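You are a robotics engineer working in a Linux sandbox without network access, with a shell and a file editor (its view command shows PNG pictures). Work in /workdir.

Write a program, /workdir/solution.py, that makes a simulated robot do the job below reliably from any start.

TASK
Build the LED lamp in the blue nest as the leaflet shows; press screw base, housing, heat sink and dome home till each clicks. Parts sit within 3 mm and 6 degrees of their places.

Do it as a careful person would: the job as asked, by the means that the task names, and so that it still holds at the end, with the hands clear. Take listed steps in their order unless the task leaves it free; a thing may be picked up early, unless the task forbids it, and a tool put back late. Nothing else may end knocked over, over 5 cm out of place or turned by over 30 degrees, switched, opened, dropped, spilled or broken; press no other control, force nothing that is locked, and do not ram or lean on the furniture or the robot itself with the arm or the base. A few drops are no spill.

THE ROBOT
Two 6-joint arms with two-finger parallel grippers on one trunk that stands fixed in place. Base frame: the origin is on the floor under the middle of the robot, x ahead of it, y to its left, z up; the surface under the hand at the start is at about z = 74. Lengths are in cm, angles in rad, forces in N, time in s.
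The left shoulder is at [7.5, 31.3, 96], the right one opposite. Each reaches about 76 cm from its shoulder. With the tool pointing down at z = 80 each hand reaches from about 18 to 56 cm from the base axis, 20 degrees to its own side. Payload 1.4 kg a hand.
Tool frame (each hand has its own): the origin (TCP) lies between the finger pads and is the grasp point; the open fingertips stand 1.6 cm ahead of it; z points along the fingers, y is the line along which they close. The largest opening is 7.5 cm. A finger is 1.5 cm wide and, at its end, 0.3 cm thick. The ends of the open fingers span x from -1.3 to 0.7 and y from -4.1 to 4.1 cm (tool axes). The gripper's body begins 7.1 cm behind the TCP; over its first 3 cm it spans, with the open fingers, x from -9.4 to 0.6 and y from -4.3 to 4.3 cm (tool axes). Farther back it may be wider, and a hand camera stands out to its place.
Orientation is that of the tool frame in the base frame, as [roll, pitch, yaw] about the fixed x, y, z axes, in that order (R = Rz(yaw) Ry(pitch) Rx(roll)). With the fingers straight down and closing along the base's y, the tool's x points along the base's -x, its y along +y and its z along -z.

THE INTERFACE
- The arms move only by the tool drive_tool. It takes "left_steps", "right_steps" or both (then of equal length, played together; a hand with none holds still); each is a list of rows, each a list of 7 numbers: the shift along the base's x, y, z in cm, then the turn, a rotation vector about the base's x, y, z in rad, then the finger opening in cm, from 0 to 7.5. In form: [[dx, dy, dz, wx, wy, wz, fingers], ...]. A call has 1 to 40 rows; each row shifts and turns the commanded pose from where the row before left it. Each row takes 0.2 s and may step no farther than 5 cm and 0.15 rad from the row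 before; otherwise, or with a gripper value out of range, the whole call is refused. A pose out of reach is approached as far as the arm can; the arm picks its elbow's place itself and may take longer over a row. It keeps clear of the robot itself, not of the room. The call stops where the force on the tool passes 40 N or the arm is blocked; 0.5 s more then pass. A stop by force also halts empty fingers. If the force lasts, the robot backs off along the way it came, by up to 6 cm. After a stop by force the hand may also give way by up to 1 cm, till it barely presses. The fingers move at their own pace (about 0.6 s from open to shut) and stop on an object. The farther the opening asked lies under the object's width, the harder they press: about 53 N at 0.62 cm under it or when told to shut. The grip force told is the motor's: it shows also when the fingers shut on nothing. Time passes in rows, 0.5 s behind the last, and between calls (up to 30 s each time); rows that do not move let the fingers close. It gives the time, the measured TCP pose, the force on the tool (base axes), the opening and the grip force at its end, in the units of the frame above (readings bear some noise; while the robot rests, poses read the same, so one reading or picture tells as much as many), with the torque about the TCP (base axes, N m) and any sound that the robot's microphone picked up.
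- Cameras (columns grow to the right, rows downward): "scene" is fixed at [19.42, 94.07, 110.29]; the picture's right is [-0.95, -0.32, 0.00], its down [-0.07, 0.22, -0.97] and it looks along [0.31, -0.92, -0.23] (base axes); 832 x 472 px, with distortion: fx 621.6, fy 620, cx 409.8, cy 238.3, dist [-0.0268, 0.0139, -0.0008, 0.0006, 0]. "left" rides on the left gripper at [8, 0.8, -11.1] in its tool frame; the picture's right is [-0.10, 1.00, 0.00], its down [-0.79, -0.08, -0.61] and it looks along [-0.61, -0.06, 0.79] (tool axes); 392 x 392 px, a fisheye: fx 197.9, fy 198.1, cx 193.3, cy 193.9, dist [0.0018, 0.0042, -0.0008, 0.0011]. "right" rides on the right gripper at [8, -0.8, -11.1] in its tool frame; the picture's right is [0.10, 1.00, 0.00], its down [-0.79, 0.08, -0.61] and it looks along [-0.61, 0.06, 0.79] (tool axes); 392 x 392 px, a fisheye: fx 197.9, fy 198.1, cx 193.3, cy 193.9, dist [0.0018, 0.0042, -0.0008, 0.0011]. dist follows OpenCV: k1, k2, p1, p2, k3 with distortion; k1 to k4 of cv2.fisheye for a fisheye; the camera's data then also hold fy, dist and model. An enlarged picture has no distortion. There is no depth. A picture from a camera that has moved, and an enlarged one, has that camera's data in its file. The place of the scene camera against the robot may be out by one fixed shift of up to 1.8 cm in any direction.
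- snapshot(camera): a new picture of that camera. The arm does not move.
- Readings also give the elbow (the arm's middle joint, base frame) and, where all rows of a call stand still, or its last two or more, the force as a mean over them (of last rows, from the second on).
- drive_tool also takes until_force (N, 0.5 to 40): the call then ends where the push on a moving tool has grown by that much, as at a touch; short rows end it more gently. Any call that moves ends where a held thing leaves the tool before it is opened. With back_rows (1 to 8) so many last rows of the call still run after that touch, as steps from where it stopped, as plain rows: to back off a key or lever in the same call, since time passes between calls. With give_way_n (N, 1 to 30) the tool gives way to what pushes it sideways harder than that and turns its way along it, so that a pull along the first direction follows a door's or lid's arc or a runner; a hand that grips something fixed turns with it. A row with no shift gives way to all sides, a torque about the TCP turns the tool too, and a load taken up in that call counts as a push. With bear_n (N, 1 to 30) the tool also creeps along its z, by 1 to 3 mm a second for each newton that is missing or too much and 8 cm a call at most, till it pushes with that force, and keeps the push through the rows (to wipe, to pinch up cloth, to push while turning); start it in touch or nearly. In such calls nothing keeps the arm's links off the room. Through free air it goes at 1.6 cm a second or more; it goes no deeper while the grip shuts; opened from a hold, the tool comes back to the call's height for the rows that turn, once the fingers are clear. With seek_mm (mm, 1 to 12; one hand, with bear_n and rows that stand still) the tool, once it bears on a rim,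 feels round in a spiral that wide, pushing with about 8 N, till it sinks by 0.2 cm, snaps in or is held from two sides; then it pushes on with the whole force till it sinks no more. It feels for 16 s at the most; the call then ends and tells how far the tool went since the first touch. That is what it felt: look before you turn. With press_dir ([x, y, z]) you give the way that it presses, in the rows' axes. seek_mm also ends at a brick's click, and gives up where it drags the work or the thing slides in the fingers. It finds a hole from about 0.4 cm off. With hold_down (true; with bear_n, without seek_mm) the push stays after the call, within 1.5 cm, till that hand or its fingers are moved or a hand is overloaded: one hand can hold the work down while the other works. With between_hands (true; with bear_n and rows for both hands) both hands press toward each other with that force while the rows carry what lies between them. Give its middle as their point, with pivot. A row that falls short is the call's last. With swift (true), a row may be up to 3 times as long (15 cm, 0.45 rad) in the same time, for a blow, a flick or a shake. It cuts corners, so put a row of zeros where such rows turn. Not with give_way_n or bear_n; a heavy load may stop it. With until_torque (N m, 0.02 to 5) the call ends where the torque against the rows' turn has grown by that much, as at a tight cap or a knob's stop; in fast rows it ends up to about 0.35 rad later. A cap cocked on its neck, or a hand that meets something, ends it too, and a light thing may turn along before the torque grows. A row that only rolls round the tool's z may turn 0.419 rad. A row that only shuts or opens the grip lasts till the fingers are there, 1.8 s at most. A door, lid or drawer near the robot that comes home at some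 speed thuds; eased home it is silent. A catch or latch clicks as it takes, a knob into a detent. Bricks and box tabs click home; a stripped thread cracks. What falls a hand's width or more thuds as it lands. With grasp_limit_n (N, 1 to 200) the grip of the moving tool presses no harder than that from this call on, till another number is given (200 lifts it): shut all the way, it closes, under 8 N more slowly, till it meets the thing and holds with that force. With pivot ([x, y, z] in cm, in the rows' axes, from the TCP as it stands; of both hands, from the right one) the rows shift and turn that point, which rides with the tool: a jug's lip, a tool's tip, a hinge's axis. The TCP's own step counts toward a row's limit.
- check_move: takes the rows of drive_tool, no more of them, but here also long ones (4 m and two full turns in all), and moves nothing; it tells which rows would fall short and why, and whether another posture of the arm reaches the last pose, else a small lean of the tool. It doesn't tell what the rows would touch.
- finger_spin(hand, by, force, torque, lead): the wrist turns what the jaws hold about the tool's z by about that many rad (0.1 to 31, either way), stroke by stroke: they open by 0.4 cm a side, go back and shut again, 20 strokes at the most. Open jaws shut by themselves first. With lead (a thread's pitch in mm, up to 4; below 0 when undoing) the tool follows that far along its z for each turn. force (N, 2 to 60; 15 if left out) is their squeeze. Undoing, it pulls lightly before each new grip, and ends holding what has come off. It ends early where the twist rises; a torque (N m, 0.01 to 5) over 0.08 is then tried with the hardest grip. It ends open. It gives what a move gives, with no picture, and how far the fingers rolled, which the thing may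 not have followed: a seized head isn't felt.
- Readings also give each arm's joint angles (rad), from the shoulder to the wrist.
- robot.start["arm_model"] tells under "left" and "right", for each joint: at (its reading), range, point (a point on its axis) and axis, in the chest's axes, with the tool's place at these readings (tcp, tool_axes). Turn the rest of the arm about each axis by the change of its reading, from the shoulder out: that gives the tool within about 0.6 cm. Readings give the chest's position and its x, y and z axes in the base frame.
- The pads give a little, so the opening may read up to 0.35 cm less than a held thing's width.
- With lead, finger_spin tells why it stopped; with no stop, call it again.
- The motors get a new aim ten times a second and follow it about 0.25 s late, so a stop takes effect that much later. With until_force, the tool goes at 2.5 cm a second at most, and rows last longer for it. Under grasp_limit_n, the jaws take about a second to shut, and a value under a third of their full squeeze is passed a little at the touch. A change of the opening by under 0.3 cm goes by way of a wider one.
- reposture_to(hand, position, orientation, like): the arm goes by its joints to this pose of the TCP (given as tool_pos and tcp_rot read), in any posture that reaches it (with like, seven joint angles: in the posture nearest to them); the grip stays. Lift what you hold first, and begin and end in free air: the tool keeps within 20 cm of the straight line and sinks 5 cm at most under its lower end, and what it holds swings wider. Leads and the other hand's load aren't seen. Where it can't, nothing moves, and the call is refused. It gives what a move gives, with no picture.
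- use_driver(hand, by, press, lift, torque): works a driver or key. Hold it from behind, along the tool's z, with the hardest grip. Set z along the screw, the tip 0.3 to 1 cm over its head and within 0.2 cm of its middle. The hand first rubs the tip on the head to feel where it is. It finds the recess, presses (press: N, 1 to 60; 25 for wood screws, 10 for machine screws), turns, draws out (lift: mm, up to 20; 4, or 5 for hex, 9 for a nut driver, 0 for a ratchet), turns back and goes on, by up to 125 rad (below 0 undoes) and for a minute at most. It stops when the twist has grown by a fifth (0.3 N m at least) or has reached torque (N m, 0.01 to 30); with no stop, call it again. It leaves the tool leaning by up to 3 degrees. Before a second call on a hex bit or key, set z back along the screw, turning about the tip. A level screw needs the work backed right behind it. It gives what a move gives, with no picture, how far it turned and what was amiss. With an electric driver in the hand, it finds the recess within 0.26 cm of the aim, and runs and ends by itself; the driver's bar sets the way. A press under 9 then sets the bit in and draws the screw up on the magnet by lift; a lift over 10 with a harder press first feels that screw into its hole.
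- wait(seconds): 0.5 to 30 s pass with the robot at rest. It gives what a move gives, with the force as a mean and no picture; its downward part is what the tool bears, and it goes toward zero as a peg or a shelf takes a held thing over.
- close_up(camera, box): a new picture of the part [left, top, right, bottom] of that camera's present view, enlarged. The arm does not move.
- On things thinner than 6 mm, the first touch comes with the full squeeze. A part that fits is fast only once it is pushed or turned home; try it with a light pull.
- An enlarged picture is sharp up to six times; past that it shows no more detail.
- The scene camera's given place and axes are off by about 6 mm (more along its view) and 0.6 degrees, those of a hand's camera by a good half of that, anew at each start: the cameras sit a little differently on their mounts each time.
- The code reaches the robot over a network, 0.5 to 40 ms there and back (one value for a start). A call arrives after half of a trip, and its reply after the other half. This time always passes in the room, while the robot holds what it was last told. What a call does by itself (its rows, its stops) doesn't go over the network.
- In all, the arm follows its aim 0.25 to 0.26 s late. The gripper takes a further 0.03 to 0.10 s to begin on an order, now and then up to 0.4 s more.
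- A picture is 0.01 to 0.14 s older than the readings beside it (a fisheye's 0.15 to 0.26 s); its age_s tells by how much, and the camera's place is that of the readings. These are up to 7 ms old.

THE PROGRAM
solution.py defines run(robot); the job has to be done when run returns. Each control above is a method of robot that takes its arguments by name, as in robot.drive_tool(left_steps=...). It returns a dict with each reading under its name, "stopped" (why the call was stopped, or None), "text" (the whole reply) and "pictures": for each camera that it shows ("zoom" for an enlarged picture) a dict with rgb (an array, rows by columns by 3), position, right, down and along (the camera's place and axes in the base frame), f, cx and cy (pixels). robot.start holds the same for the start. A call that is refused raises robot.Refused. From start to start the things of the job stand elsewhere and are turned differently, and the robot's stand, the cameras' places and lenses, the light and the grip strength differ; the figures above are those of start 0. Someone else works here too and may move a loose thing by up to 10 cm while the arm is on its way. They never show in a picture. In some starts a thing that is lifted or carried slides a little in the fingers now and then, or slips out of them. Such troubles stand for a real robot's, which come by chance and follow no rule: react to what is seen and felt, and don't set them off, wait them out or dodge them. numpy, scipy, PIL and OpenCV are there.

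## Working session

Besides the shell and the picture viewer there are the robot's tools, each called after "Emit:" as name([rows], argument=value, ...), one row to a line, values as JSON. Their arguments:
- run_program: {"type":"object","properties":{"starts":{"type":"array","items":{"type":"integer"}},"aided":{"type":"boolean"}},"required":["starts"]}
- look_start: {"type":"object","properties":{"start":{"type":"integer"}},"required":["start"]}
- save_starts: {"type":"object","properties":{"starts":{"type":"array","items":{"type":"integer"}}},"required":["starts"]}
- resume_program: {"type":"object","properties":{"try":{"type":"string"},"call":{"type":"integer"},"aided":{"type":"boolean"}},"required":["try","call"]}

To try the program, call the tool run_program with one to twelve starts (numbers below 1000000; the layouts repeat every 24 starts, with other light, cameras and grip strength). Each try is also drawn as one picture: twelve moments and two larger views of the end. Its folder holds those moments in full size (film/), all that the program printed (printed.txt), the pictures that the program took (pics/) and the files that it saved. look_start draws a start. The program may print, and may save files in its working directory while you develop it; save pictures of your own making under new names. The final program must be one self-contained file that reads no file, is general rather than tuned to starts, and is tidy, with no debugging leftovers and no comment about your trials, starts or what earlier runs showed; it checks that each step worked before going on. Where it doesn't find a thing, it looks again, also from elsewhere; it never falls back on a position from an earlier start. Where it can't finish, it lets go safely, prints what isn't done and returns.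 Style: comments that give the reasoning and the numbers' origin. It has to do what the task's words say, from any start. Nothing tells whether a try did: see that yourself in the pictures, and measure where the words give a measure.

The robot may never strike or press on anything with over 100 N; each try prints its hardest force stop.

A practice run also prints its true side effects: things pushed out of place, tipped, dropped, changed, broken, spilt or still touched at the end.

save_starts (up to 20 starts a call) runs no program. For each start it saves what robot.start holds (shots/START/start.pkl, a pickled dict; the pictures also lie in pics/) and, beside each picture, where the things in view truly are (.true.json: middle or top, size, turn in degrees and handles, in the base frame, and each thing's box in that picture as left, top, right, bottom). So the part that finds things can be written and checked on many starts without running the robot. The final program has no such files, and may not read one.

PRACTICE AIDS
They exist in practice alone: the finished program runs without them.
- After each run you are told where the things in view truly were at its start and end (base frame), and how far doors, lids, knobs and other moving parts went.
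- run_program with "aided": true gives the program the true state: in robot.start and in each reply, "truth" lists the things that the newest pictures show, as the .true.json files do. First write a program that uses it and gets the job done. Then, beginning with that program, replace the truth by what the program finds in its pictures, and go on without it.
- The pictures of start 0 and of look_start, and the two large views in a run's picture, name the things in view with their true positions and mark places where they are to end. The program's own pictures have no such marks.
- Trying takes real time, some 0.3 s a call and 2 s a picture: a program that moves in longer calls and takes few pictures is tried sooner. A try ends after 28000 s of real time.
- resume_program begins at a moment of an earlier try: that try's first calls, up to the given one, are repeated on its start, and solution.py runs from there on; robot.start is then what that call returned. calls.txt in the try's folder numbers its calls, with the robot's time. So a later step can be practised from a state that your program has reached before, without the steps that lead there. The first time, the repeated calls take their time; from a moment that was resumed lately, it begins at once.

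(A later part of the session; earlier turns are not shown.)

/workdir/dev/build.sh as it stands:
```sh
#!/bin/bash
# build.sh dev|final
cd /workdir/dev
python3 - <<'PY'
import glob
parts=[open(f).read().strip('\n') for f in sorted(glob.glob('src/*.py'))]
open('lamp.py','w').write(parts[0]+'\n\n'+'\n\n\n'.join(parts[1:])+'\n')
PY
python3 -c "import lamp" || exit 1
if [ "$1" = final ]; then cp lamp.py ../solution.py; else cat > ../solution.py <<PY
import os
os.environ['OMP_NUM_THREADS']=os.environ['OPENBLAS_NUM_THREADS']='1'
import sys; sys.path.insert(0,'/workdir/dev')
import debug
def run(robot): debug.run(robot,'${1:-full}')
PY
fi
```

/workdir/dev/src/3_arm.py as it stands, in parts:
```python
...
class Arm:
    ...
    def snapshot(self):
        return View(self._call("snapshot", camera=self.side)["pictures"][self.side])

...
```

Emit:
run_program(starts=[0,1,2,3,4,5,6,7,8,9,10,11], aided=true)

```text
start 0: the program ran to its end; ended at 241 s after 246 calls; force stops 0; side effects: none; picture: runs/015_start0/film.png
truly, at the start (base frame, cm): driver sleeve middle [56.1, 6.1, 76.2], turned -142.0 degrees; driver board middle [52.2, 27.2, 77.7], turned -110.0 degrees; diode board middle [53.9, 32.1, 76.3], turned -110.0 degrees; screw base middle [32.2, 14.1, 75.3], turned 134.0 degrees; lamp housing middle [46.1, 13.4, 76.1], turned 85.0 degrees; heat sink middle [37.6, -4.6, 75.0], turned -111.0 degrees; diffuser dome middle [44.8, -16.3, 75.9], turned -89.0 degrees
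truly, at the end (base frame, cm): driver sleeve middle [56.1, 6.1, 76.2], turned -142.0 degrees; driver board middle [52.2, 27.2, 77.7], turned -110.0 degrees; diode board middle [53.9, 32.1, 76.3], turned -110.0 degrees; screw base middle [51.0, 5.0, 77.3], turned 138.0 degrees; lamp housing middle [51.0, 5.0, 79.9], turned 79.0 degrees; heat sink middle [37.6, -4.6, 75.0], turned -111.0 degrees; diffuser dome middle [44.8, -16.3, 75.9], turned -89.0 degrees; parts holder middle [52.2, 27.2, 75.0], turned -110.0 degrees; leaflet middle [75.1, 10.3, 87.3], turned -105.0 degrees
[241] TROUBLE the driver sleeve is nowhere to be seen
lamp.Trouble: the driver sleeve is nowhere to be seen
real 298s cpu 29s done 2

start 1: the program ran to its end; ended at 169 s after 193 calls; force stops 0; side effects: led sleeve is still touched; picture: runs/015_start1/film.png
truly, at the start (base frame, cm): driver sleeve middle [33.8, -28.3, 76.2], turned -19.0 degrees; driver board middle [48.8, 15.6, 77.7], turned -103.0 degrees; diode board middle [49.9, 20.7, 76.3], turned -103.0 degrees; screw base middle [26.4, 16.2, 75.3], turned 82.0 degrees; lamp housing middle [47.0, -25.2, 76.1], turned 115.0 degrees; heat sink middle [33.7, 2.6, 75.0], turned -5.0 degrees; diffuser dome middle [26.7, -9.1, 75.9], turned -170.0 degrees; parts holder middle [48.8, 15.6, 75.0], turned -103.0 degrees; leaflet middle [69.2, -6.5, 87.3], turned -98.0 degrees
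truly, at the end (base frame, cm): driver sleeve middle [46.0, -5.2, 81.3], turned 88.0 degrees; driver board middle [48.8, 15.6, 77.7], turned -103.0 degrees; diode board middle [49.9, 20.7, 76.3], turned -103.0 degrees; screw base middle [46.0, -5.1, 77.3], turned 107.0 degrees; lamp housing middle [46.0, -5.2, 79.9], turned 141.0 degrees; heat sink middle [33.7, 2.6, 75.0], turned -5.0 degrees; diffuser dome middle [26.7, -9.1, 75.9], turned -170.0 degrees; leaflet middle [69.2, -6.5, 87.3], turned -98.0 degrees; parts holder middle [48.8, 15.6, 75.0], turned -103.0 degrees
[188] TROUBLE the driver sleeve is not to be seen in the hand
lamp.Trouble: the driver sleeve is not to be seen in the hand
real 233s cpu 11s done 2

start 2: the program ran to its end; ended at 251 s after 277 calls; force stops 0; side effects: led driver is still touched; picture: runs/015_start2/film.png
truly, at the start (base frame, cm): driver sleeve middle [58.6, 6.5, 76.2], turned 54.0 degrees; driver board middle [49.7, 23.1, 77.7], turned -98.0 degrees; diode board middle [50.4, 28.2, 76.3], turned -98.0 degrees; screw base middle [40.1, -7.2, 75.3], turned 163.0 degrees; lamp housing middle [46.1, -15.8, 76.1], turned 50.0 degrees; heat sink middle [31.4, -3.4, 75.0], turned 56.0 degrees; diffuser dome middle [37.8, 8.3, 75.9], turned -123.0 degrees; parts holder middle [49.7, 23.1, 75.0], turned -98.0 degrees
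truly, at the end (base frame, cm): driver sleeve middle [46.0, 0.0, 81.0], turned 91.0 degrees; driver board middle [45.1, 6.9, 100.9], turned -89.0 degrees; diode board middle [50.4, 28.2, 76.3], turned -99.0 degrees; screw base middle [46.0, 0.0, 77.3], turned 167.0 degrees; lamp housing middle [46.0, 0.0, 79.9], turned 67.0 degrees; heat sink middle [31.4, -3.4, 75.0], turned 56.0 degrees; diffuser dome middle [37.8, 8.3, 75.9], turned -123.0 degrees; parts holder middle [49.6, 23.1, 75.0], turned -99.0 degrees; leaflet middle [77.6, -2.5, 87.3], turned -87.0 degrees
Refused: row 1 steps farther than a row can; nothing moved
real 332s cpu 16s done 3

start 3: the program ran to its end; ended at 32 s after 40 calls; force stops 0; side effects: none; picture: runs/015_start3/film.png
truly, at the start (base frame, cm): driver sleeve middle [29.4, -26.7, 76.2], turned 151.0 degrees; driver board middle [53.2, 12.6, 77.7], turned -123.0 degrees; diode board middle [56.0, 17.0, 76.3], turned -123.0 degrees; screw base middle [42.0, 8.7, 75.3], turned 168.0 degrees; lamp housing middle [45.4, -18.2, 76.1], turned 97.0 degrees; heat sink middle [36.6, -14.7, 75.0], turned 82.0 degrees; diffuser dome middle [53.7, -23.1, 75.9], turned 177.0 degrees; parts holder middle [53.2, 12.6, 75.0], turned -123.0 degrees
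truly, at the end (base frame, cm): driver sleeve middle [29.4, -26.7, 76.2], turned 151.0 degrees; driver board middle [53.2, 12.6, 77.7], turned -123.0 degrees; diode board middle [56.0, 17.0, 76.3], turned -123.0 degrees; screw base middle [42.9, 8.1, 75.3], turned 165.0 degrees; lamp housing middle [45.4, -18.2, 76.1], turned 97.0 degrees; heat sink middle [36.6, -14.7, 75.0], turned 82.0 degrees; diffuser dome middle [53.7, -23.1, 75.9], turned 177.0 degrees; parts holder middle [53.2, 12.6, 75.0], turned -123.0 degrees; leaflet middle [77.6, -6.9, 87.3], turned -83.0 degrees
[35] TROUBLE the screw base is not in the fingers
lamp.Trouble: the screw base is not in the fingers
real 51s cpu 4s done 0

start 4: the program ran to its end; ended at 149 s after 168 calls; force stops 0; side effects: none; picture: runs/015_start4/film.png
truly, at the start (base frame, cm): driver sleeve middle [52.2, -5.6, 76.2], turned -127.0 degrees; driver board middle [45.6, 32.3, 77.7], turned -101.0 degrees; diode board middle [46.6, 37.4, 76.3], turned -101.0 degrees; screw base middle [64.2, 6.4, 75.3], turned -175.0 degrees; lamp housing middle [40.6, 12.1, 76.1], turned 91.0 degrees; heat sink middle [38.6, -13.6, 75.0], turned 59.0 degrees; diffuser dome middle [57.7, 6.1, 75.9], turned 18.0 degrees; parts holder middle [45.6, 32.3, 75.0], turned -101.0 degrees
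truly, at the end (base frame, cm): driver sleeve middle [52.2, -5.6, 76.2], turned -127.0 degrees; driver board middle [45.6, 32.3, 77.7], turned -101.0 degrees; diode board middle [46.6, 37.4, 76.3], turned -101.0 degrees; screw base middle [51.1, 10.0, 77.3], turned 164.0 degrees; lamp housing middle [51.1, 10.0, 79.9], turned 94.0 degrees; heat sink middle [38.6, -13.6, 75.0], turned 59.0 degrees; diffuser dome middle [57.7, 6.1, 75.9], turned 18.0 degrees; parts holder middle [45.6, 32.3, 75.0], turned -101.0 degrees; leaflet middle [79.6, 7.1, 87.3], turned -88.0 degrees
[163] TROUBLE the driver sleeve could not be made out
lamp.Trouble: the driver sleeve could not be made out
real 204s cpu 13s done 2

start 5: the program ran to its end; ended at 258 s after 278 calls; force stops 0; side effects: led driver is still touched; picture: runs/015_start5/film.png
truly, at the start (base frame, cm): driver sleeve middle [57.8, 4.6, 76.2], turned 119.0 degrees; driver board middle [49.2, 25.3, 77.7], turned -99.0 degrees; diode board middle [50.1, 30.5, 76.3], turned -99.0 degrees; screw base middle [31.0, 2.5, 75.3], turned 7.0 degrees; lamp housing middle [46.6, -9.8, 76.1], turned 3.0 degrees; heat sink middle [30.4, -8.6, 75.0], turned 0.0 degrees; diffuser dome middle [34.4, 9.5, 75.9], turned 63.0 degrees; parts holder middle [49.2, 25.3, 75.0], turned -99.0 degrees
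truly, at the end (base frame, cm): driver sleeve middle [46.0, 4.9, 81.1], turned 90.0 degrees; driver board middle [45.9, 4.9, 83.2], turned 90.0 degrees; diode board middle [50.1, 30.5, 76.3], turned -99.0 degrees; screw base middle [46.0, 5.0, 77.4], turned 49.0 degrees; lamp housing middle [46.0, 5.0, 80.0], turned 19.0 degrees; heat sink middle [30.4, -8.6, 75.0], turned 0.0 degrees; diffuser dome middle [34.4, 9.5, 75.9], turned 63.0 degrees; parts holder middle [49.3, 25.3, 75.0], turned -100.0 degrees; leaflet middle [76.1, -0.6, 87.3], turned -106.0 degrees
[273] TROUBLE the driver board is not to be seen in the hand
lamp.Trouble: the driver board is not to be seen in the hand
real 335s cpu 19s done 3

start 6: the program ran to its end; ended at 242 s after 265 calls; force stops 0; side effects: led driver is still touched; picture: runs/015_start6/film.png
truly, at the start (base frame, cm): driver sleeve middle [48.7, -17.2, 76.2], turned 99.0 degrees; driver board middle [38.4, 24.4, 77.7], turned -63.0 degrees; diode board middle [36.1, 29.0, 76.3], turned -63.0 degrees; screw base middle [54.0, 1.4, 75.3], turned -164.0 degrees; lamp housing middle [62.9, 16.5, 76.1], turned 38.0 degrees; heat sink middle [38.0, 8.3, 75.0], turned -52.0 degrees; diffuser dome middle [62.1, -1.7, 75.9], turned -120.0 degrees; parts holder middle [38.4, 24.4, 75.0], turned -63.0 degrees
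truly, at the end (base frame, cm): driver sleeve middle [51.1, 10.1, 81.0], turned 90.0 degrees; driver board middle [51.1, 10.1, 81.7], turned -90.0 degrees; diode board middle [36.1, 29.0, 76.3], turned -63.0 degrees; screw base middle [51.1, 10.0, 77.3], turned -146.0 degrees; lamp housing middle [51.1, 10.1, 79.9], turned 20.0 degrees; heat sink middle [38.0, 8.3, 75.0], turned -52.0 degrees; diffuser dome middle [62.1, -1.7, 75.9], turned -120.0 degrees; parts holder middle [38.4, 24.4, 75.0], turned -63.0 degrees; leaflet middle [80.7, 4.3, 87.3], turned -88.0 degrees
[260] TROUBLE the driver board is not to be seen in the hand
lamp.Trouble: the driver board is not to be seen in the hand
real 316s cpu 14s done 3

start 7: the program ran to its end; ended at 266 s after 295 calls; force stops 0; side effects: led driver is still touched; picture: runs/015_start7/film.png
truly, at the start (base frame, cm): driver sleeve middle [39.8, 11.0, 76.2], turned -155.0 degrees; driver board middle [54.0, 19.7, 77.7], turned -118.0 degrees; diode board middle [56.4, 24.3, 76.3], turned -118.0 degrees; screw base middle [54.2, -20.7, 75.3], turned -148.0 degrees; lamp housing middle [40.1, -24.2, 76.1], turned -67.0 degrees; heat sink middle [46.2, -13.0, 75.0], turned -129.0 degrees; diffuser dome middle [30.8, 2.6, 75.9], turned -105.0 degrees
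truly, at the end (base frame, cm): driver sleeve middle [45.9, 0.0, 81.0], turned -86.0 degrees; driver board middle [46.0, 0.0, 86.2], turned 90.0 degrees; diode board middle [56.4, 24.3, 76.3], turned -118.0 degrees; screw base middle [46.0, 0.0, 77.3], turned -121.0 degrees; lamp housing middle [46.0, 0.0, 79.9], turned -35.0 degrees; heat sink middle [46.2, -13.0, 75.0], turned -129.0 degrees; diffuser dome middle [30.8, 2.6, 75.9], turned -105.0 degrees; parts holder middle [54.0, 19.7, 75.0], turned -118.0 degrees; leaflet middle [73.0, 3.4, 87.3], turned -91.0 degrees
 [ 3.31e+14 -5.90e+14  6.20e+16]].
real 332s cpu 19s done 3

start 8: the program ran to its end; ended at 213 s after 216 calls; force stops 0; side effects: led holder is still touched; picture: runs/015_start8/film.png
truly, at the start (base frame, cm): driver sleeve middle [55.2, 3.8, 76.2], turned -13.0 degrees; driver board middle [49.0, 24.4, 77.7], turned -89.0 degrees; diode board middle [49.0, 29.6, 76.3], turned -89.0 degrees; screw base middle [56.4, 24.3, 75.3], turned 88.0 degrees; lamp housing middle [34.6, -8.5, 76.1], turned 50.0 degrees; heat sink middle [54.0, -17.3, 75.0], turned -99.0 degrees; diffuser dome middle [47.6, -8.5, 75.9], turned 100.0 degrees; parts holder middle [49.0, 24.4, 75.0], turned -89.0 degrees
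truly, at the end (base frame, cm): driver sleeve middle [55.2, 3.8, 76.2], turned -13.0 degrees; driver board middle [49.0, 24.4, 77.7], turned -89.0 degrees; diode board middle [48.9, 29.6, 76.3], turned -89.0 degrees; screw base middle [64.1, 28.3, 75.3], turned 112.0 degrees; lamp housing middle [34.6, -8.5, 76.1], turned 50.0 degrees; heat sink middle [54.0, -17.3, 75.0], turned -99.0 degrees; diffuser dome middle [47.6, -8.5, 75.9], turned 100.0 degrees; parts holder middle [49.0, 24.4, 75.0], turned -89.0 degrees; leaflet middle [76.8, 6.0, 87.3], turned -77.0 degrees
[211] TROUBLE lost sight of the screw base
lamp.Trouble: lost sight of the screw base
real 281s cpu 40s done 0

start 9: the program ran to its end; ended at 170 s after 200 calls; force stops 0; side effects: none; picture: runs/015_start9/film.png
truly, at the start (base frame, cm): driver sleeve middle [39.5, -11.9, 76.2], turned 34.0 degrees; driver board middle [40.2, 6.4, 77.7], turned -107.0 degrees; diode board middle [41.8, 11.4, 76.3], turned -107.0 degrees; screw base middle [32.1, -10.9, 75.3], turned 55.0 degrees; lamp housing middle [56.1, 9.2, 76.1], turned -43.0 degrees; heat sink middle [49.9, -20.7, 75.0], turned -103.0 degrees; diffuser dome middle [51.2, -38.0, 75.9], turned 152.0 degrees; parts holder middle [40.2, 6.4, 75.0], turned -107.0 degrees
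truly, at the end (base frame, cm): driver sleeve middle [39.5, -11.9, 76.2], turned 34.0 degrees; driver board middle [40.2, 6.4, 77.7], turned -107.0 degrees; diode board middle [41.8, 11.4, 76.3], turned -107.0 degrees; screw base middle [51.0, -5.0, 77.4], turned 60.0 degrees; lamp housing middle [51.0, -5.0, 80.0], turned -58.0 degrees; heat sink middle [49.9, -20.7, 75.0], turned -103.0 degrees; diffuser dome middle [51.2, -38.0, 75.9], turned 152.0 degrees; parts holder middle [40.2, 6.4, 75.0], turned -107.0 degrees; leaflet middle [79.8, 4.7, 87.3], turned -91.0 degrees
[195] TROUBLE the driver sleeve could not be made out
lamp.Trouble: the driver sleeve could not be made out
real 242s cpu 15s done 2

start 10: the program ran to its end; ended at 128 s after 209 calls; force stops 0; side effects: led cap is still touched; picture: runs/015_start10/film.png
truly, at the start (base frame, cm): driver sleeve middle [45.5, -9.9, 76.2], turned 47.0 degrees; driver board middle [43.7, 21.7, 77.7], turned -119.0 degrees; diode board middle [46.2, 26.3, 76.3], turned -119.0 degrees; screw base middle [63.1, 7.5, 75.3], turned -155.0 degrees; lamp housing middle [63.2, -1.8, 76.1], turned 23.0 degrees; heat sink middle [34.4, -18.7, 75.0], turned -59.0 degrees; diffuser dome middle [44.3, -17.4, 75.9], turned 97.0 degrees; parts holder middle [43.7, 21.7, 75.0], turned -119.0 degrees
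truly, at the end (base frame, cm): driver sleeve middle [45.5, -9.9, 76.2], turned 47.0 degrees; driver board middle [43.7, 21.7, 77.7], turned -119.0 degrees; diode board middle [46.2, 26.3, 76.3], turned -119.0 degrees; screw base middle [51.1, -0.1, 77.4], turned -168.0 degrees; lamp housing middle [63.2, -1.8, 76.1], turned 23.0 degrees; heat sink middle [34.4, -18.7, 75.0], turned -59.0 degrees; diffuser dome middle [44.3, -17.4, 75.9], turned 97.0 degrees; parts holder middle [43.7, 21.7, 75.0], turned -119.0 degrees; leaflet middle [82.0, -6.6, 87.3], turned -85.0 degrees
[204] TROUBLE the screw base does not go in
lamp.Trouble: the screw base does not go in
real 243s cpu 10s done 0

start 11: the program ran to its end; ended at 238 s after 249 calls; force stops 0; side effects: led driver is still touched; picture: runs/015_start11/film.png
truly, at the start (base frame, cm): driver sleeve middle [53.2, -33.8, 76.2], turned -72.0 degrees; driver board middle [35.1, 15.6, 77.7], turned -57.0 degrees; diode board middle [32.2, 19.9, 76.3], turned -57.0 degrees; screw base middle [31.0, -16.4, 75.3], turned -35.0 degrees; lamp housing middle [54.1, -25.9, 76.1], turned 111.0 degrees; heat sink middle [53.2, 6.9, 75.0], turned 127.0 degrees; diffuser dome middle [54.8, -11.8, 75.9], turned -88.0 degrees; parts holder middle [35.1, 15.6, 75.0], turned -57.0 degrees
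truly, at the end (base frame, cm): driver sleeve middle [46.2, -5.0, 81.0], turned -89.0 degrees; driver board middle [46.2, -5.0, 81.7], turned -89.0 degrees; diode board middle [32.2, 19.9, 76.3], turned -57.0 degrees; screw base middle [46.1, -5.1, 77.3], turned -52.0 degrees; lamp housing middle [46.2, -5.0, 79.9], turned 139.0 degrees; heat sink middle [53.2, 6.9, 75.0], turned 127.0 degrees; diffuser dome middle [54.8, -11.8, 75.9], turned -88.0 degrees; parts holder middle [35.1, 15.6, 75.0], turned -57.0 degrees; leaflet middle [75.9, -3.2, 87.3], turned -92.0 degrees
[244] TROUBLE the driver board is not to be seen in the hand
lamp.Trouble: the driver board is not to be seen in the hand
real 309s cpu 15s done 3
```

```bash
cd /workdir/runs; for s in 0 1 2 3 4 5 6 7 8 9 10 11; do echo -n "$s: "; grep -E "REPLY|PICKED|mount" 015_start$s/log.txt | sed -E 's/\[([0-9]+) [0-9]+s\]/\1/; s/REPLY drive_tool//; s/\[.heard.\]//; s/None//; s/PICKED [a-z]+//; s/mount (l|r)[a-z]+ True/\1/; s/ f[0-9]+//' | tr -d "'" | tr '\n' '|' | tr -s ' ' | cut -c1-420; echo; done
```

```text
0: 2 l [ 7.51 1.11 -10.96] 0.97|4 r [ 7.52 -0.42 -10.69] 1.00|88 base 2.46 36.0|113 [heard: snap] |137 housing 5.17 36.0|165 [heard: snap, pop] |

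1: 2 l [ 8.11 0.68 -11.08] 0.96|4 r [ 7.91 -1.19 -11.09] 0.98|37 base 2.51 37.7|65 [heard: snap] |96 housing 5.21 38.1|130 [heard: snap, pop] |161 sleeve 1.97 24.6|

2: 2 l [ 8.36 1.14 -11.01] 0.96|4 r [ 7.86 -0.35 -10.86] 0.98|30 base 2.48 31.1|58 [heard: snap] |86 housing 5.28 38.9|120 [heard: snap, pop] |157 sleeve 1.94 23.6|220 board 0.05 48.3|

3: 2 l [ 7.83 0.66 -11.07] 0.72|4 r [ 7.87 -0.67 -10.84] 0.99|

4: 2 l [ 8.17 1.11 -11.26] 0.98|4 r [ 7.85 -0.87 -10.71] 0.96|46 base 2.49 36.7|77 [heard: snap] |107 housing 5.28 36.3|132 [heard: snap, pop] |

5: 2 l [ 8.54 1.06 -11.23] 0.98|4 r [ 8.09 -0.83 -11.09] 0.99|49 base 2.46 36.8|77 [heard: snap] |106 housing 5.24 35.7|137 [heard: snap, pop] |167 sleeve 1.96 21.8|225 board 0.04 49.4|

6: 2 l [ 8.30 0.37 -11.00] 1.00|4 mount right False [ 8.06 -0.87 -11.07] 0.53|38 base 2.52 35.8|63 [heard: snap] |95 housing 5.2 35.9|135 [heard: snap, pop] |167 sleeve 1.96 21.8|227 board 0.04 55.1|

7: 2 l [ 8.63 0.80 -11.43] 1.00|4 r [ 8.20 -0.88 -10.91] 0.97|36 base 2.5 36.1|70 [heard: snap] |112 housing 5.2 31.2|155 [heard: snap, pop] |190 sleeve 1.94 25.0|242 board 0.06 50.7|

8: 2 l [ 8.54 0.82 -11.20] 0.93|4 r [ 8.45 -1.01 -11.10] 0.98|

9: 2 l [ 8.05 1.04 -11.19] 0.98|4 r [ 8.29 -0.74 -11.19] 1.00|55 base 2.48 38.5|83 [heard: snap] |114 housing 5.21 36.8|166 [heard: snap, pop] |

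10: 2 l [ 7.79 0.89 -10.72] 0.98|4 r [ 8.00 -0.63 -10.85] 0.97|44 base 2.46 31.4|

11: 2 l [ 7.82 0.78 -10.61] 0.97|4 r [ 8.14 -0.82 -10.93] 0.95|33 base 2.52 36.3|61 [heard: snap] |85 housing 5.13 40.4|122 [heard: snap] |151 sleeve 1.94 24.1|179 [heard: pop] |208 board 0.06 46.0|
```

```bash
cd /workdir/runs; cat > ../dev/last.sh <<'EOF'
#!/bin/bash
# last.sh run start n : the n log lines before the first trouble
f=/workdir/runs/$(printf %03d $1)_start$2/log.txt
echo "== start $2"; awk '/Traceback/{exit} {print} /TROUBLE/{exit}' $f | tail -${3:-4} | sed -E 's/ [0-9]+s\]/]/; s/\[ /[/g; s/ +/ /g; s/,//g; s/\.0\b//g' | cut -c1-${4:-230}
EOF
chmod +x ../dev/last.sh; ../dev/last.sh 15 3 7; ../dev/last.sh 15 1 5; ../dev/last.sh 15 2 7; ../dev/last.sh 15 7 6; ../dev/last.sh 15 5 6; grep meas 015_start10/log.txt | sed -n '6,20p' | cut -c1-200
```

```text
== start 3
[22] sight scrba:1.00/74 True [41.54 8.99 74.01] lean[-0.16 0.14] yaw0 tool [41.03 9.05 81.35] TRUE [42 8.7] z74 tilt0 yaw168 f71
[25] sight scrba:0.97/74 True [41.62 9.15 73.98] lean[-0.23 0.15] yaw0 tool [41.33 9.13 78.99] TRUE [42 8.7] z74 tilt0 yaw168 f72
[27] sight scrba:0.97/74 True [41.55 8.96 74.05] lean[-0.29 0.15] yaw0 tool [41.08 9.20 77.72] TRUE [42 8.7] z74 tilt0 yaw168 f73
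[29] sight scrba:0.96/74 True [41.52 8.96 74.03] lean[-0.28 0.22] yaw0 tool [40.99 9.37 77.28] TRUE [42 8.7] z74 tilt0 yaw168 f74
[31] sight scrba:0.96/74.1 True [41.52 8.85 74.06] lean[-0.31 0.29] yaw0 tool [41.26 9.08 77.48] TRUE [42 8.7] z74 tilt0 yaw168 f75
[33] sight scrba:0.97/74 True [41.49 8.98 73.98] lean[-0.33 0.16] yaw0 tool [41.14 9.18 77.37] TRUE [42 8.7] z74 tilt0 yaw168 f76
[35] TROUBLE the screw base is not in the fingers
== start 1
[176] meas [0.14 -0.06] h2.81 rot [0.2 0.5 0.2] lead [0.02 -0.10 -0.51] F [0 0 2] held [1.81 -0.04 4.51] o1.97 L0.7 f131 0.65 0.67 0.85 TRUE [46.1 -5.1] z81.6 tilt0 yaw88
[179] meas [0.05 0.03] h1.70 rot [-0.6 0.4 0.7] lead [-0.03 0.19 -0.48] F [1 -1 1] held [1.83 -0.03 4.48] o1.97 L0.6 f132 0.61 0.64 0.83 TRUE [46 -5] z80.5 tilt1 yaw89
[182] meas [-0.01 0.13] h1.27 rot [-0.3 -0.4 0.2] lead [0.03 0.05 -0.01] F [2 0 1] held [1.86 -0.04 4.48] o1.97 L0.6 f133 0.48 0.68 0.84 TRUE [45.9 -4.9] z80.1 tilt0 yaw88
[185] meas [-0.05 0.07] h0.94 rot [0 -0.6 -0.3] lead [0.11 -0.25 0.05] F [3 0 -1] held [1.88 -0.05 4.51] o1.97 L0.7 f134 0.61 0.78 0.81 TRUE [45.9 -5] z79.7 tilt0 yaw88
[188] TROUBLE the driver sleeve is not to be seen in the hand
== start 2
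[253] meas [-0.12 -0.01] h3.20 rot [0.7 -0.1 -0.2] lead [0.16 0.20 -0.27] F [1 -0 1] held [2.62 -0.00 5.93] o0.05 L0 f134 0.85 0.62 0.67 0.83 TRUE [46 0] z82.1 tilt0 yaw-90
[256] meas [-0.10 -0.02] h2.39 rot [0.4 0 0.3] lead [0.24 0.23 0.37] F [3 -0 -0] held [2.65 -0.01 5.89] o0.05 L0 f135 0.82 0.69 0.60 0.41 TRUE [46 0] z81.3 tilt1 yaw-90
[259] meas [0.00 0.11] h1.91 rot [-0 -0.1 0.5] lead [0.14 0.07 -0.31] F [0 0 1] held [2.66 -0.01 5.89] o0.05 L0 f136 0.77 0.43 0.43 0.24 TRUE [46.2 0] z80.9 tilt1 yaw-90
[262] meas [-0.09 0.16] h1.70 rot [0.6 0 0.5] lead [0.00 0.12 -0.30] F [2 -0 -0] held [2.70 -0.00 5.79] o0.05 L0 f137 0.55 0.21 0.31 0.12 TRUE [46.2 0.1] z80.6 tilt1 yaw-90
[265] meas [-0.40 0.39] h2.28 rot [-0.1 0.1 0.4] lead [0.18 0.18 0.50] F [-0 0 -1] held [2.65 -0.00 5.91] o0.05 L0 f138 0.66 0.25 0.17 0.10 TRUE [45.9 0.2] z81.3 tilt1 yaw-90
[268] meas [-10.41 12.67] h9.99 rot [0.3 0.1 0] lead [0.09 0.03 0.57] F [-1 -0 -0] held [2.60 -0.01 5.95] o0.05 L0 f139 0.84 0.65 0.23 0.20 TRUE [46 2.2] z87.2 tilt1 yaw-90
[271] meas [-1461.06 2085.03] h38.98 rot [-0.2 -0 -0.3] lead [-1.98 2.70 7.96] F [11 2 6] held [2.56 -0.03 6.04] o0.05 L0 f140 0.91 0.34 0.19 0.14 TRUE [45.1 6.9] z98 tilt1 yaw-89
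== start 7
[275] meas [-0.07 -0.07] h4.10 rot [0.2 0.1 -0.2] lead [-0.03 -0.10 0.43] F [1 0 0] held [2.44 -0.04 5.39] o0.06 L0 f187 0.81 0.25 0.74 0.23 TRUE [45.8 -0.1] z82.9 tilt1 yaw90
[278] meas [0.12 -0.04] h5.58 rot [-0.2 -0 -0.1] lead [-0.15 0.17 -0.06] F [-4 -0 -2] held [2.38 -0.05 5.52] o0.06 L0 f188 0.84 0.40 0.68 0.20 TRUE [46 -0.2] z84.4 tilt1 yaw90
[281] meas [-0.03 0.13] h5.25 rot [-0.2 0 0.3] lead [-0.17 0.09 0.00] F [11 0 1] held [2.34 -0.05 5.58] o0.06 L0 f189 0.85 0.25 0.69 0.17 TRUE [46 0] z84 tilt1 yaw90
[284] meas [0.07 0.08] h4.70 rot [-0 -0.1 -0.3] lead [-0.17 -0.07 -0.16] F [-12 -1 -2] held [2.42 -0.05 5.43] o0.06 L0 f190 0.84 0.00 0.60 0.10 TRUE [46.2 -0.1] z83.4 tilt1 yaw90
[287] meas [0.16 0.04] h4.73 rot [-1.1 -0 -0.6] lead [-0.21 -0.14 0.23] F [-2 -0 -2] held [2.38 -0.03 5.44] o0.06 L0 f191 0.87 0.40 0.72 0.00 TRUE [46.1 -0.1] z83.5 tilt1 yaw90
[290] meas [-0.04 0.07] h4.50 rot [0.3 -0.6 -0.2] lead [-0.19 0.09 -0.11] F [-4 -2 -1] held [2.34 -0.05 5.60] o0.06 L0 f192 0.80 0.33 0.69 0.00 TRUE [46 0] z83.3 tilt1 yaw90
== start 5
[258] meas [0.02 -0.14] h3.51 rot [-0.1 -0.7 -0.7] lead [0.18 -0.22 -0.51] F [-1 1 0] held [2.62 -0.04 5.46] o0.04 L0 f192 0.79 0.55 0.54 0.78 TRUE [46 4.8] z82.5 tilt1 yaw89
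[261] meas [0.01 -0.10] h2.76 rot [-0.2 0.3 0] lead [0.13 -0.10 -0.47] F [4 1 0] held [2.64 -0.04 5.43] o0.04 L0 f193 0.78 0.35 0.59 0.77 TRUE [46 4.8] z81.8 tilt1 yaw90
[264] meas [-0.16 -0.08] h2.08 rot [-0.9 1.1 0.1] lead [0.34 -0.02 0.15] F [-5 -1 -2] held [2.69 -0.05 5.38] o0.04 L0 f194 0.83 0.35 0.41 0.47 TRUE [45.8 5] z81.1 tilt1 yaw90
[267] meas [-0.02 0.02] h1.59 rot [0.5 0.5 0.5] lead [0.34 -0.05 0.18] F [-5 -0 -1] held [2.69 -0.04 5.43] o0.04 L0 f195 0.59 0.23 0.51 0.17 TRUE [46 4.9] z80.7 tilt1 yaw90
[270] meas [0.08 0.09] h1.42 rot [0.3 -0.1 0.3] lead [0.14 -0.05 -0.52] F [-1 -1 1] held [2.66 -0.04 5.48] o0.04 L0 f196 0.55 0.29 0.47 0.13 TRUE [46.1 4.9] z80.4 tilt1 yaw90
[273] TROUBLE the driver board is not to be seen in the hand
[68 55s] meas [ 0.09 -0.01] h1.20 rot [0.1, -0.2, -0.0] lead [0.12 0.08 0.39] F [3.0, -1.0, -0.0] held [1.11 0.02 2.88] o2.46 L0.2 f78 0.95 0.94 TRUE [51.1, -0.1] z77.2 tilt0 yaw-167.0
[71 56s] meas [ 0.09 -0.01] h1.20 rot [0.1, -0.2, -0.0] lead [0.08 0.09 0.44] F [2.0, 0.0, -1.0] held [1.11 0.02 2.88] o2.46 L0.2 f79 0.94 0.94 TRUE [51.1, -0.1] z77.2 tilt0 yaw-167.0
[74 58s] meas [-0.07 -0.01] h1.20 rot [-0.0, -0.1, 0.0] lead [0.15 0.11 0.51] F [2.0, -0.0, 0.0] held [1.11 0.01 2.88] o2.46 L0.1 f80 0.94 0.95 TRUE [50.9, 0.0] z77.2 tilt0 yaw-167.0
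[77 59s] meas [-0.11 -0.00] h1.01 rot [-0.0, -0.2, -0.0] lead [0.11 0.11 0.20] F [-9.0, -0.0, 1.0] held [1.11 0.02 2.86] o2.46 L0.2 f81 0.95 0.96 TRUE [50.9, 0.1] z77.0 tilt0 yaw-167.0
[80 60s] meas [-0.09  0.00] h0.96 rot [-0.0, -0.2, -0.0] lead [ 0.17  0.12 -0.11] F [-7.0, -1.0, 1.0] held [1.11 0.02 2.87] o2.46 L0.2 f82 0.96 0.95 TRUE [50.9, 0.1] z77.0 tilt0 yaw-167.0
[83 62s] meas [0.02 0.05] h0.58 rot [-0.4, 0.2, -0.0] lead [ 0.11  0.11 -0.10] F [-1.0, 0.0, 0.0] held [1.11 0.01 2.89] o2.46 L0.5 f83 0.96 0.94 TRUE [51.0, 0.0] z76.6 tilt1 yaw-167.0
[86 64s] meas [ 0.09 -0.01] h0.11 rot [-0.1, 0.0, 0.0] lead [-0.09 -0.11 -0.46] F [-0.0, 0.0, 2.0] held [1.12 0.03 2.86] o2.46 L0.1 f84 0.88 0.90 TRUE [51.1, -0.1] z76.1 tilt0 yaw-167.0
[89 65s] meas [ 0.09 -0.02] h0.11 rot [-0.1, -0.0, 0.0] lead [-0.21 -0.11 -0.97] F [0.0, 1.0, 5.0] held [1.11 0.02 2.88] o2.46 L0.1 f85 0.99 0.92 TRUE [51.1, -0.1] z76.1 tilt0 yaw-167.0
[92 66s] meas [ 0.10 -0.02] h0.10 rot [0.1, -0.1, -0.0] lead [-0.25 -0.10 -1.28] F [-2.0, -0.0, 6.0] held [1.10 0.02 2.89] o2.46 L0.1 f86 0.98 0.92 TRUE [51.1, -0.1] z76.1 tilt0 yaw-167.0
[95 68s] meas [ 0.10 -0.02] h0.10 rot [0.1, -0.1, -0.0] lead [-0.22 -0.12 -1.50] F [1.0, 0.0, 6.0] held [1.11 0.02 2.88] o2.46 L0.2 f87 0.99 0.93 TRUE [51.1, -0.1] z76.1 tilt0 yaw-167.0
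[98 69s] meas [ 0.11 -0.02] h0.10 rot [0.3, -0.1, -0.0] lead [-0.30 -0.09 -1.82] F [-7.0, 0.0, 7.0] held [1.11 0.02 2.89] o2.46 L0.4 f88 0.98 0.93 TRUE [51.1, -0.1] z76.1 tilt0 yaw-167.0
[101 70s] meas [ 0.10 -0.02] h0.10 rot [0.2, -0.1, -0.0] lead [-0.43 -0.10 -2.15] F [-2.0, -0.0, 9.0] held [1.11 0.02 2.89] o2.46 L0.2 f89 0.99 0.92 TRUE [51.1, -0.1] z76.1 tilt0 yaw-167.0
[104 72s] meas [ 0.10 -0.01] h0.10 rot [0.2, -0.0, 0.0] lead [-0.45 -0.07 -2.40] F [-10.0, 1.0, 9.0] held [1.11 0.02 2.89] o2.46 L0.2 f90 0.99 0.92 TRUE [51.1, -0.1] z76.1 tilt0 yaw-167.0
[107 73s] meas [ 0.11 -0.02] h0.10 rot [-0.1, 0.1, -0.0] lead [-0.56 -0.06 -2.75] F [-8.0, 1.0, 9.0] held [1.11 0.02 2.87] o2.46 L0.2 f91 0.99 0.92 TRUE [51.1, -0.1] z76.1 tilt0 yaw-167.0
[110 74s] meas [ 0.11 -0.02] h0.09 rot [-0.2, 0.1, -0.0] lead [-0.64 -0.06 -3.05] F [-7.0, 0.0, 11.0] held [1.10 0.02 2.89] o2.46 L0.2 f92 0.99 0.92 TRUE [51.1, -0.1] z76.1 tilt0 yaw-167.0
```

```bash
cd /workdir/runs; grep INSPECT 015_start*/log.txt | sed -E 's/015_start//; s/.log.txt:\[[0-9]+ [0-9]+s\] INSPECT//; s/None off.*rot\[[^]]*\]//' | sort -k3,3 -s | cut -c1-150; for s in 11 4 9; do echo == $s; grep -B4 -A2 -E "heard" 015_start$s/log.txt | grep -vE "sight_nest" | sed -E 's/ [0-9]+s\]/]/; s/\[ /[/g; s/ +/ /g; s/,//g; s/\.0\b//g; s/held.*o[0-9.]+ L/L/' | tail -n +8; done
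```

```text
0 screw base  [0.01 0.02 2.00] lean[-0.39 -0.27] yaw103.3 TRUE [51.0, 5.0] z76.0 tilt0 yaw138.0
1 screw base  [-0.00 -0.01  2.02] lean[-0.31  0.56] yaw112.6 TRUE [46.0, -5.0] z76.0 tilt0 yaw106.0
11 screw base  [-0.01  0.01  2.01] lean[ 0.35 -0.22] yaw76.1 TRUE [46.0, -5.0] z76.0 tilt0 yaw-52.0
2 screw base  [-0.02  0.02  2.00] lean[ 0.47 -0.30] yaw92.7 TRUE [46.0, 0.0] z76.0 tilt0 yaw167.0
4 screw base  [0.01 0.02 2.01] lean[-0.09 -0.19] yaw70.0 TRUE [51.0, 10.0] z76.0 tilt0 yaw164.0
5 screw base  [0.01 0.02 2.00] lean[-0.21 -0.27] yaw134.3 TRUE [46.0, 5.0] z76.0 tilt0 yaw47.0
6 screw base  [0.02 0.03 2.00] lean[-0.39 -0.37] yaw106.8 TRUE [51.0, 10.0] z76.0 tilt0 yaw-147.0
7 screw base  [-0.01  0.02  2.01] lean[ 0.38 -0.28] yaw114.6 TRUE [46.0, 0.0] z76.0 tilt0 yaw-121.0
9 screw base  [-0.01  0.02  2.01] lean[ 0.29 -0.27] yaw92.0 TRUE [51.0, -5.0] z76.0 tilt0 yaw60.0
0 lamp housing  [0.02 0.04 3.81] lean[-0.16 -0.03] yaw86.8 TRUE [51.0, 5.0] z77.8 tilt0 yaw79.0
1 lamp housing  [ 0.06 -0.05  3.82] lean[0.08 0.05] yaw114.4 TRUE [46.0, -5.1] z77.8 tilt0 yaw140.0
11 lamp housing  [0.00 0.01 3.83] lean[0.18 0.04] yaw120.6 TRUE [46.0, -5.0] z77.8 tilt0 yaw139.0
2 lamp housing  [ 0.01 -0.00  3.81] lean[0.45 0.12] yaw105.5 TRUE [46.0, 0.0] z77.8 tilt0 yaw67.0
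4 lamp housing  [0.01 0.09 3.82] lean[-0.06 -0.04] yaw97.3 TRUE [51.1, 10.0] z77.8 tilt0 yaw94.0
5 lamp housing  [-0.03 -0.01  3.94] lean[ 0.55 -0.01] yaw102.9 TRUE [46.0, 5.0] z77.9 tilt0 yaw17.0
6 lamp housing  [-0.02  0.04  3.93] lean[-0.07 -0.10] yaw79.3 TRUE [51.0, 10.0] z77.9 tilt0 yaw19.0
7 lamp housing  [ 0.03 -0.02  3.82] lean[-0.30  0.95] yaw125.8 TRUE [46.0, 0.0] z77.8 tilt1 yaw-36.0
9 lamp housing  [0.01 0.04 3.94] lean[-0.43  0.01] yaw74.2 TRUE [51.0, -5.0] z77.9 tilt0 yaw-58.0
11 driver sleeve  [-0.08  0.05  4.85] lean[ 0.63 -0.71] yaw0.4 TRUE [46.0, -5.0] z78.8 tilt0 yaw-92.0
2 driver sleeve  [0.04 0.13 4.81] lean[-0.25 -0.43] yaw179.6 TRUE [46.1, -0.1] z78.8 tilt0 yaw90.0
5 driver sleeve  [0.02 0.09 4.96] lean[-0.53  0.74] yaw-0.2 TRUE [46.1, 5.0] z78.9 tilt0 yaw91.0
6 driver sleeve  [-0.08  0.08  4.86] lean[ 0.64 -0.25] yaw0.0 TRUE [51.0, 10.1] z78.8 tilt0 yaw91.0
7 driver sleeve  [-0.01 -0.07  4.84] lean[-0.20 -0.02] yaw179.6 TRUE [45.9, 0.0] z78.8 tilt0 yaw-86.0
== 11
--
[112] meas [0.27 0.05] h0.80 rot [0.6 0.3 -0] lead [0.00 -0.19 0.17] F [9 -0 -1] L0.1 f101 0.80 0.91 0.89 TRUE [46.2 -4.8] z78.6 tilt1 yaw139
[115] meas [-0.06 0.05] h0.78 rot [0 -0.1 0] lead [0.02 -0.19 0.21] F [5 -0 -1] L0.2 f102 0.82 0.93 0.82 TRUE [45.9 -5] z78.6 tilt0 yaw139
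[118] meas [-0.03 -0.08] h0.60 rot [-0.3 -0.1 -0] lead [-0.08 -0.09 -0.34] F [-1 1 0] L0.1 f103 0.82 0.93 0.83 TRUE [46 -5.1] z78.4 tilt0 yaw139
[121] meas [-0.06 -0.01] h0.26 rot [-0.4 -0.1 -0] lead [-0.10 0.06 -0.39] F [1 -0 0] L0.1 f104 0.80 0.94 0.75 TRUE [46 -5] z78 tilt0 yaw139
[122] REPLY drive_tool None ['heard: snap'] ['heard']
[124] meas [-0.00 0.00] h0.03 rot [-0.1 0.1 -0] lead [-0.14 0.04 -0.78] F [0 -1 4] L0.1 f105 0.82 0.93 0.92 TRUE [46 -5] z77.8 tilt0 yaw139
[124] RELEASE lamp housing
--
[169] meas [-0.01 -0.13] h1.59 rot [0.3 0.1 -0.2] lead [-0.12 -0.14 -0.45] F [-0 -0 1] L0.2 f121 0.65 0.87 0.89 TRUE [46 -5.1] z80.4 tilt0 yaw-92
[172] meas [-0.20 -0.05] h1.24 rot [-0.6 -0.1 0.5] lead [-0.03 0.13 -0.34] F [-2 0 1] L0.2 f122 0.65 0.87 0.89 TRUE [45.9 -5.2] z80 tilt1 yaw-92
[175] meas [-0.12 0.04] h1.21 rot [-0.4 -0.5 0.3] lead [0.08 0.13 -0.00] F [2 0 0] L0.2 f123 0.60 0.88 0.88 TRUE [45.9 -5] z80 tilt1 yaw-92
[178] meas [-0.04 -0.09] h0.92 rot [0.3 -0.7 0.2] lead [0.14 -0.04 0.07] F [-1 0 -0] L0.5 f124 0.58 0.88 0.82 TRUE [46 -5.1] z79.7 tilt0 yaw-92
[179] REPLY drive_tool None ['heard: pop'] ['heard']
[181] meas [0.05 0.10] h0.28 rot [-0.1 2.1 0.5] lead [-0.08 -0.15 -0.42] F [-1 -0 2] L1.7 f125 0.66 0.86 0.43 TRUE [45.9 -4.8] z79.1 tilt0 yaw-92
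[184] meas [0.03 0.06] h-0.01 rot [-0.1 0.1 0.4] lead [-0.10 0.00 -0.53] F [-1 -1 1] L0.9 f126 0.48 0.85 0.80 TRUE [45.9 -4.8] z78.8 tilt1 yaw-92
== 4
--
[122] meas [0.05 0.18] h1.57 rot [0.1 0.3 0] lead [0.06 -0.16 -0.33] F [0 1 0] L0.1 f129 0.85 0.92 0.87 TRUE [51.1 10.1] z79.4 tilt0 yaw94
[125] meas [0.01 0.07] h1.15 rot [-0.1 0.2 -0] lead [0.06 -0.22 -0.30] F [0 0 1] L0.1 f130 0.85 0.91 0.90 TRUE [51 10] z78.9 tilt0 yaw94
[128] meas [0.01 0.03] h0.72 rot [-0 0.3 0] lead [0.02 -0.37 -0.29] F [2 -0 2] L0.1 f131 0.83 0.91 0.84 TRUE [51 10] z78.5 tilt0 yaw94
[131] meas [0.03 -0.03] h0.34 rot [-0 0.3 0] lead [-0.05 -0.15 -0.36] F [-1 -0 0] L0.2 f132 0.82 0.90 0.79 TRUE [51 9.9] z78.1 tilt0 yaw94
[132] REPLY drive_tool None ['heard: snap pop'] ['heard']
[134] meas [0.11 -0.00] h-0.02 rot [0.1 0.2 0] lead [-0.16 0.08 -0.78] F [-1 0 2] L0 f133 0.87 0.92 0.63 TRUE [51.1 9.9] z77.8 tilt0 yaw94
[134] RELEASE lamp housing
== 9
--
[156] meas [0.16 0.04] h0.75 rot [0.2 0.1 0] lead [-0.34 -0.34 -0.28] F [-14 -1 0] L0.2 f162 0.81 0.93 0.89 TRUE [51.1 -5.1] z78.5 tilt1 yaw-58
[159] meas [-0.07 -0.02] h0.44 rot [-0.1 0.4 -0] lead [-0.25 -0.13 0.23] F [7 -0 0] L0.1 f163 0.80 0.91 0.82 TRUE [50.9 -5] z78.2 tilt1 yaw-58
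[162] meas [0.02 0.01] h0.14 rot [0.4 -0.1 0] lead [-0.24 0.13 0.00] F [-9 -1 2] L0.2 f164 0.82 0.89 0.92 TRUE [51 -5] z77.9 tilt1 yaw-58
[165] meas [0.07 0.01] h0.10 rot [0.5 0.1 0] lead [-0.36 0.17 -0.81] F [1 -1 2] L0.3 f165 0.82 0.92 0.80 TRUE [51 -5.1] z77.9 tilt0 yaw-58
[166] REPLY drive_tool None ['heard: snap pop'] ['heard']
[168] meas [0.03 -0.00] h0.02 rot [0.5 -0.1 0] lead [-0.40 0.13 -1.06] F [2 -0 2] L0.4 f166 0.84 0.91 0.90 TRUE [51 -5.1] z77.8 tilt0 yaw-58
[168] RELEASE lamp housing
```

```bash
cd /workdir/dev; cat >> exps.py <<'EOF'
def resnap(robot):
    side='left' if robot.start['left_opening']<7 else 'right'
    def do(name,rows,pic=True):
        r=robot.drive_tool(**{side+'_steps':[[float(x) for x in d]+[0,0,0,0] for d in rows]})
        t=robot.snapshot(camera='scene')['truth']
        print(name,r[side+'_contact_force'],r.get('heard',''),r['stopped'] or '',*[f"{x['centre']} t{x['tilt']}" for x in t if x['name']=='screw base'])
    def spiral(r):
        a=np.arange(33); p=np.c_[np.cos(a*np.pi/4),np.sin(a*np.pi/4),0*a]*(r*np.sin(a*np.pi/32))[:,None]
        return np.diff(p,axis=0)
    do('unload',[(0,0,.2)]*3); do('wiggle',spiral(.5))
    do('press',[(0,0,-.2)]*6); do('wiggle',spiral(.5)); do('press',[(0,0,-.2)]*5); do('wiggle',spiral(.5)); do('unload',[(0,0,.2)]*11)
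    for lift in (4,8,14):
        do(f'lift {lift}',[(0,0,.2)]*lift); do('down',[(0,0,-.2)]*(lift+5)); do('wiggle',spiral(.6)); do('press',[(0,0,-.2)]*5); do('wiggle',spiral(.6)); do('unload',[(0,0,.2)]*10)
EOF
./build.sh resnap
```

```text
(no output)
```

Emit:
resume_program(try="015_start11", call=124, aided=true)

```text
start 11: the program ran to its end; ended at 213 s after 50 calls; force stops 0; side effects: led housing is still touched; picture: runs/016_start11/film.png
truly, at the start (base frame, cm): driver sleeve middle [53.2, -33.8, 76.2], turned -72.0 degrees; driver board middle [35.1, 15.6, 77.7], turned -57.0 degrees; diode board middle [32.2, 19.9, 76.3], turned -57.0 degrees; screw base middle [31.0, -16.4, 75.3], turned -35.0 degrees; lamp housing middle [54.1, -25.9, 76.1], turned 111.0 degrees; heat sink middle [53.2, 6.9, 75.0], turned 127.0 degrees; diffuser dome middle [54.8, -11.8, 75.9], turned -88.0 degrees; parts holder middle [35.1, 15.6, 75.0], turned -57.0 degrees
truly, at the end (base frame, cm): driver sleeve middle [53.2, -33.8, 76.2], turned -72.0 degrees; driver board middle [35.1, 15.6, 77.7], turned -57.0 degrees; diode board middle [32.2, 19.9, 76.3], turned -57.0 degrees; screw base middle [46.0, -5.0, 77.3], turned -52.0 degrees; lamp housing middle [46.0, -5.0, 79.9], turned 139.0 degrees; heat sink middle [53.2, 6.9, 75.0], turned 127.0 degrees; diffuser dome middle [54.8, -11.8, 75.9], turned -88.0 degrees; parts holder middle [35.1, 15.6, 75.0], turned -57.0 degrees; leaflet middle [75.9, -3.2, 87.3], turned -92.0 degrees
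unload [1.9, -0.4, -2.8]   [46.0, -5.0, 77.3] t0
wiggle [1.3, 1.4, 1.7] pop  [46.0, -5.0, 77.4] t0
press [-0.6, -0.9, 6.0]   [46.0, -5.0, 77.3] t1
wiggle [3.4, 1.7, 5.4]   [46.0, -5.0, 77.3] t1
press [-2.1, -1.8, 9.3]   [46.1, -5.0, 77.3] t1
wiggle [-3.8, -3.1, 8.8]   [46.1, -5.0, 77.3] t1
unload [-1.1, 0.2, -0.3]   [46.0, -5.0, 77.3] t1
lift 4 [-0.6, -1.0, -1.8]   [45.9, -5.1, 77.7] t1
down [-0.7, -0.1, 4.6]   [46.1, -5.0, 77.3] t1
wiggle [-2.9, -1.9, 3.7]   [46.0, -5.0, 77.3] t1
press [-6.0, -3.3, 9.0]   [46.1, -5.0, 77.3] t1
wiggle [-2.8, -2.7, 9.1]   [46.1, -5.0, 77.3] t0
unload [-2.0, -1.3, -1.7]   [46.0, -5.0, 77.4] t0
lift 8 [0.3, 0.3, -1.2]   [45.6, -5.2, 78.1] t1
down [0.0, -0.9, 4.3]   [46.0, -5.0, 77.3] t0
wiggle [-3.0, -2.3, 4.2]   [46.1, -5.0, 77.3] t0
press [-1.5, -2.9, 10.0]   [46.1, -5.0, 77.3] t0
wiggle [-5.0, -2.1, 8.6]   [46.1, -5.0, 77.3] t1
unload [0.0, -0.1, 0.5]   [46.0, -5.0, 77.4] t1
lift 14 [1.0, 0.6, -2.8]   [45.5, -5.2, 79.3] t2
down [-1.5, -1.9, 4.5]   [46.0, -4.9, 77.3] t1
wiggle [-1.4, -1.7, 3.9]   [46.0, -5.0, 77.3] t1
press [-3.4, -2.8, 10.2]   [46.1, -5.0, 77.3] t1
wiggle [-5.5, -2.6, 7.6]   [46.1, -5.0, 77.3] t1
unload [-1.6, -1.0, -0.2]   [46.0, -5.0, 77.3] t1
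real 104s cpu 1s done 0
```

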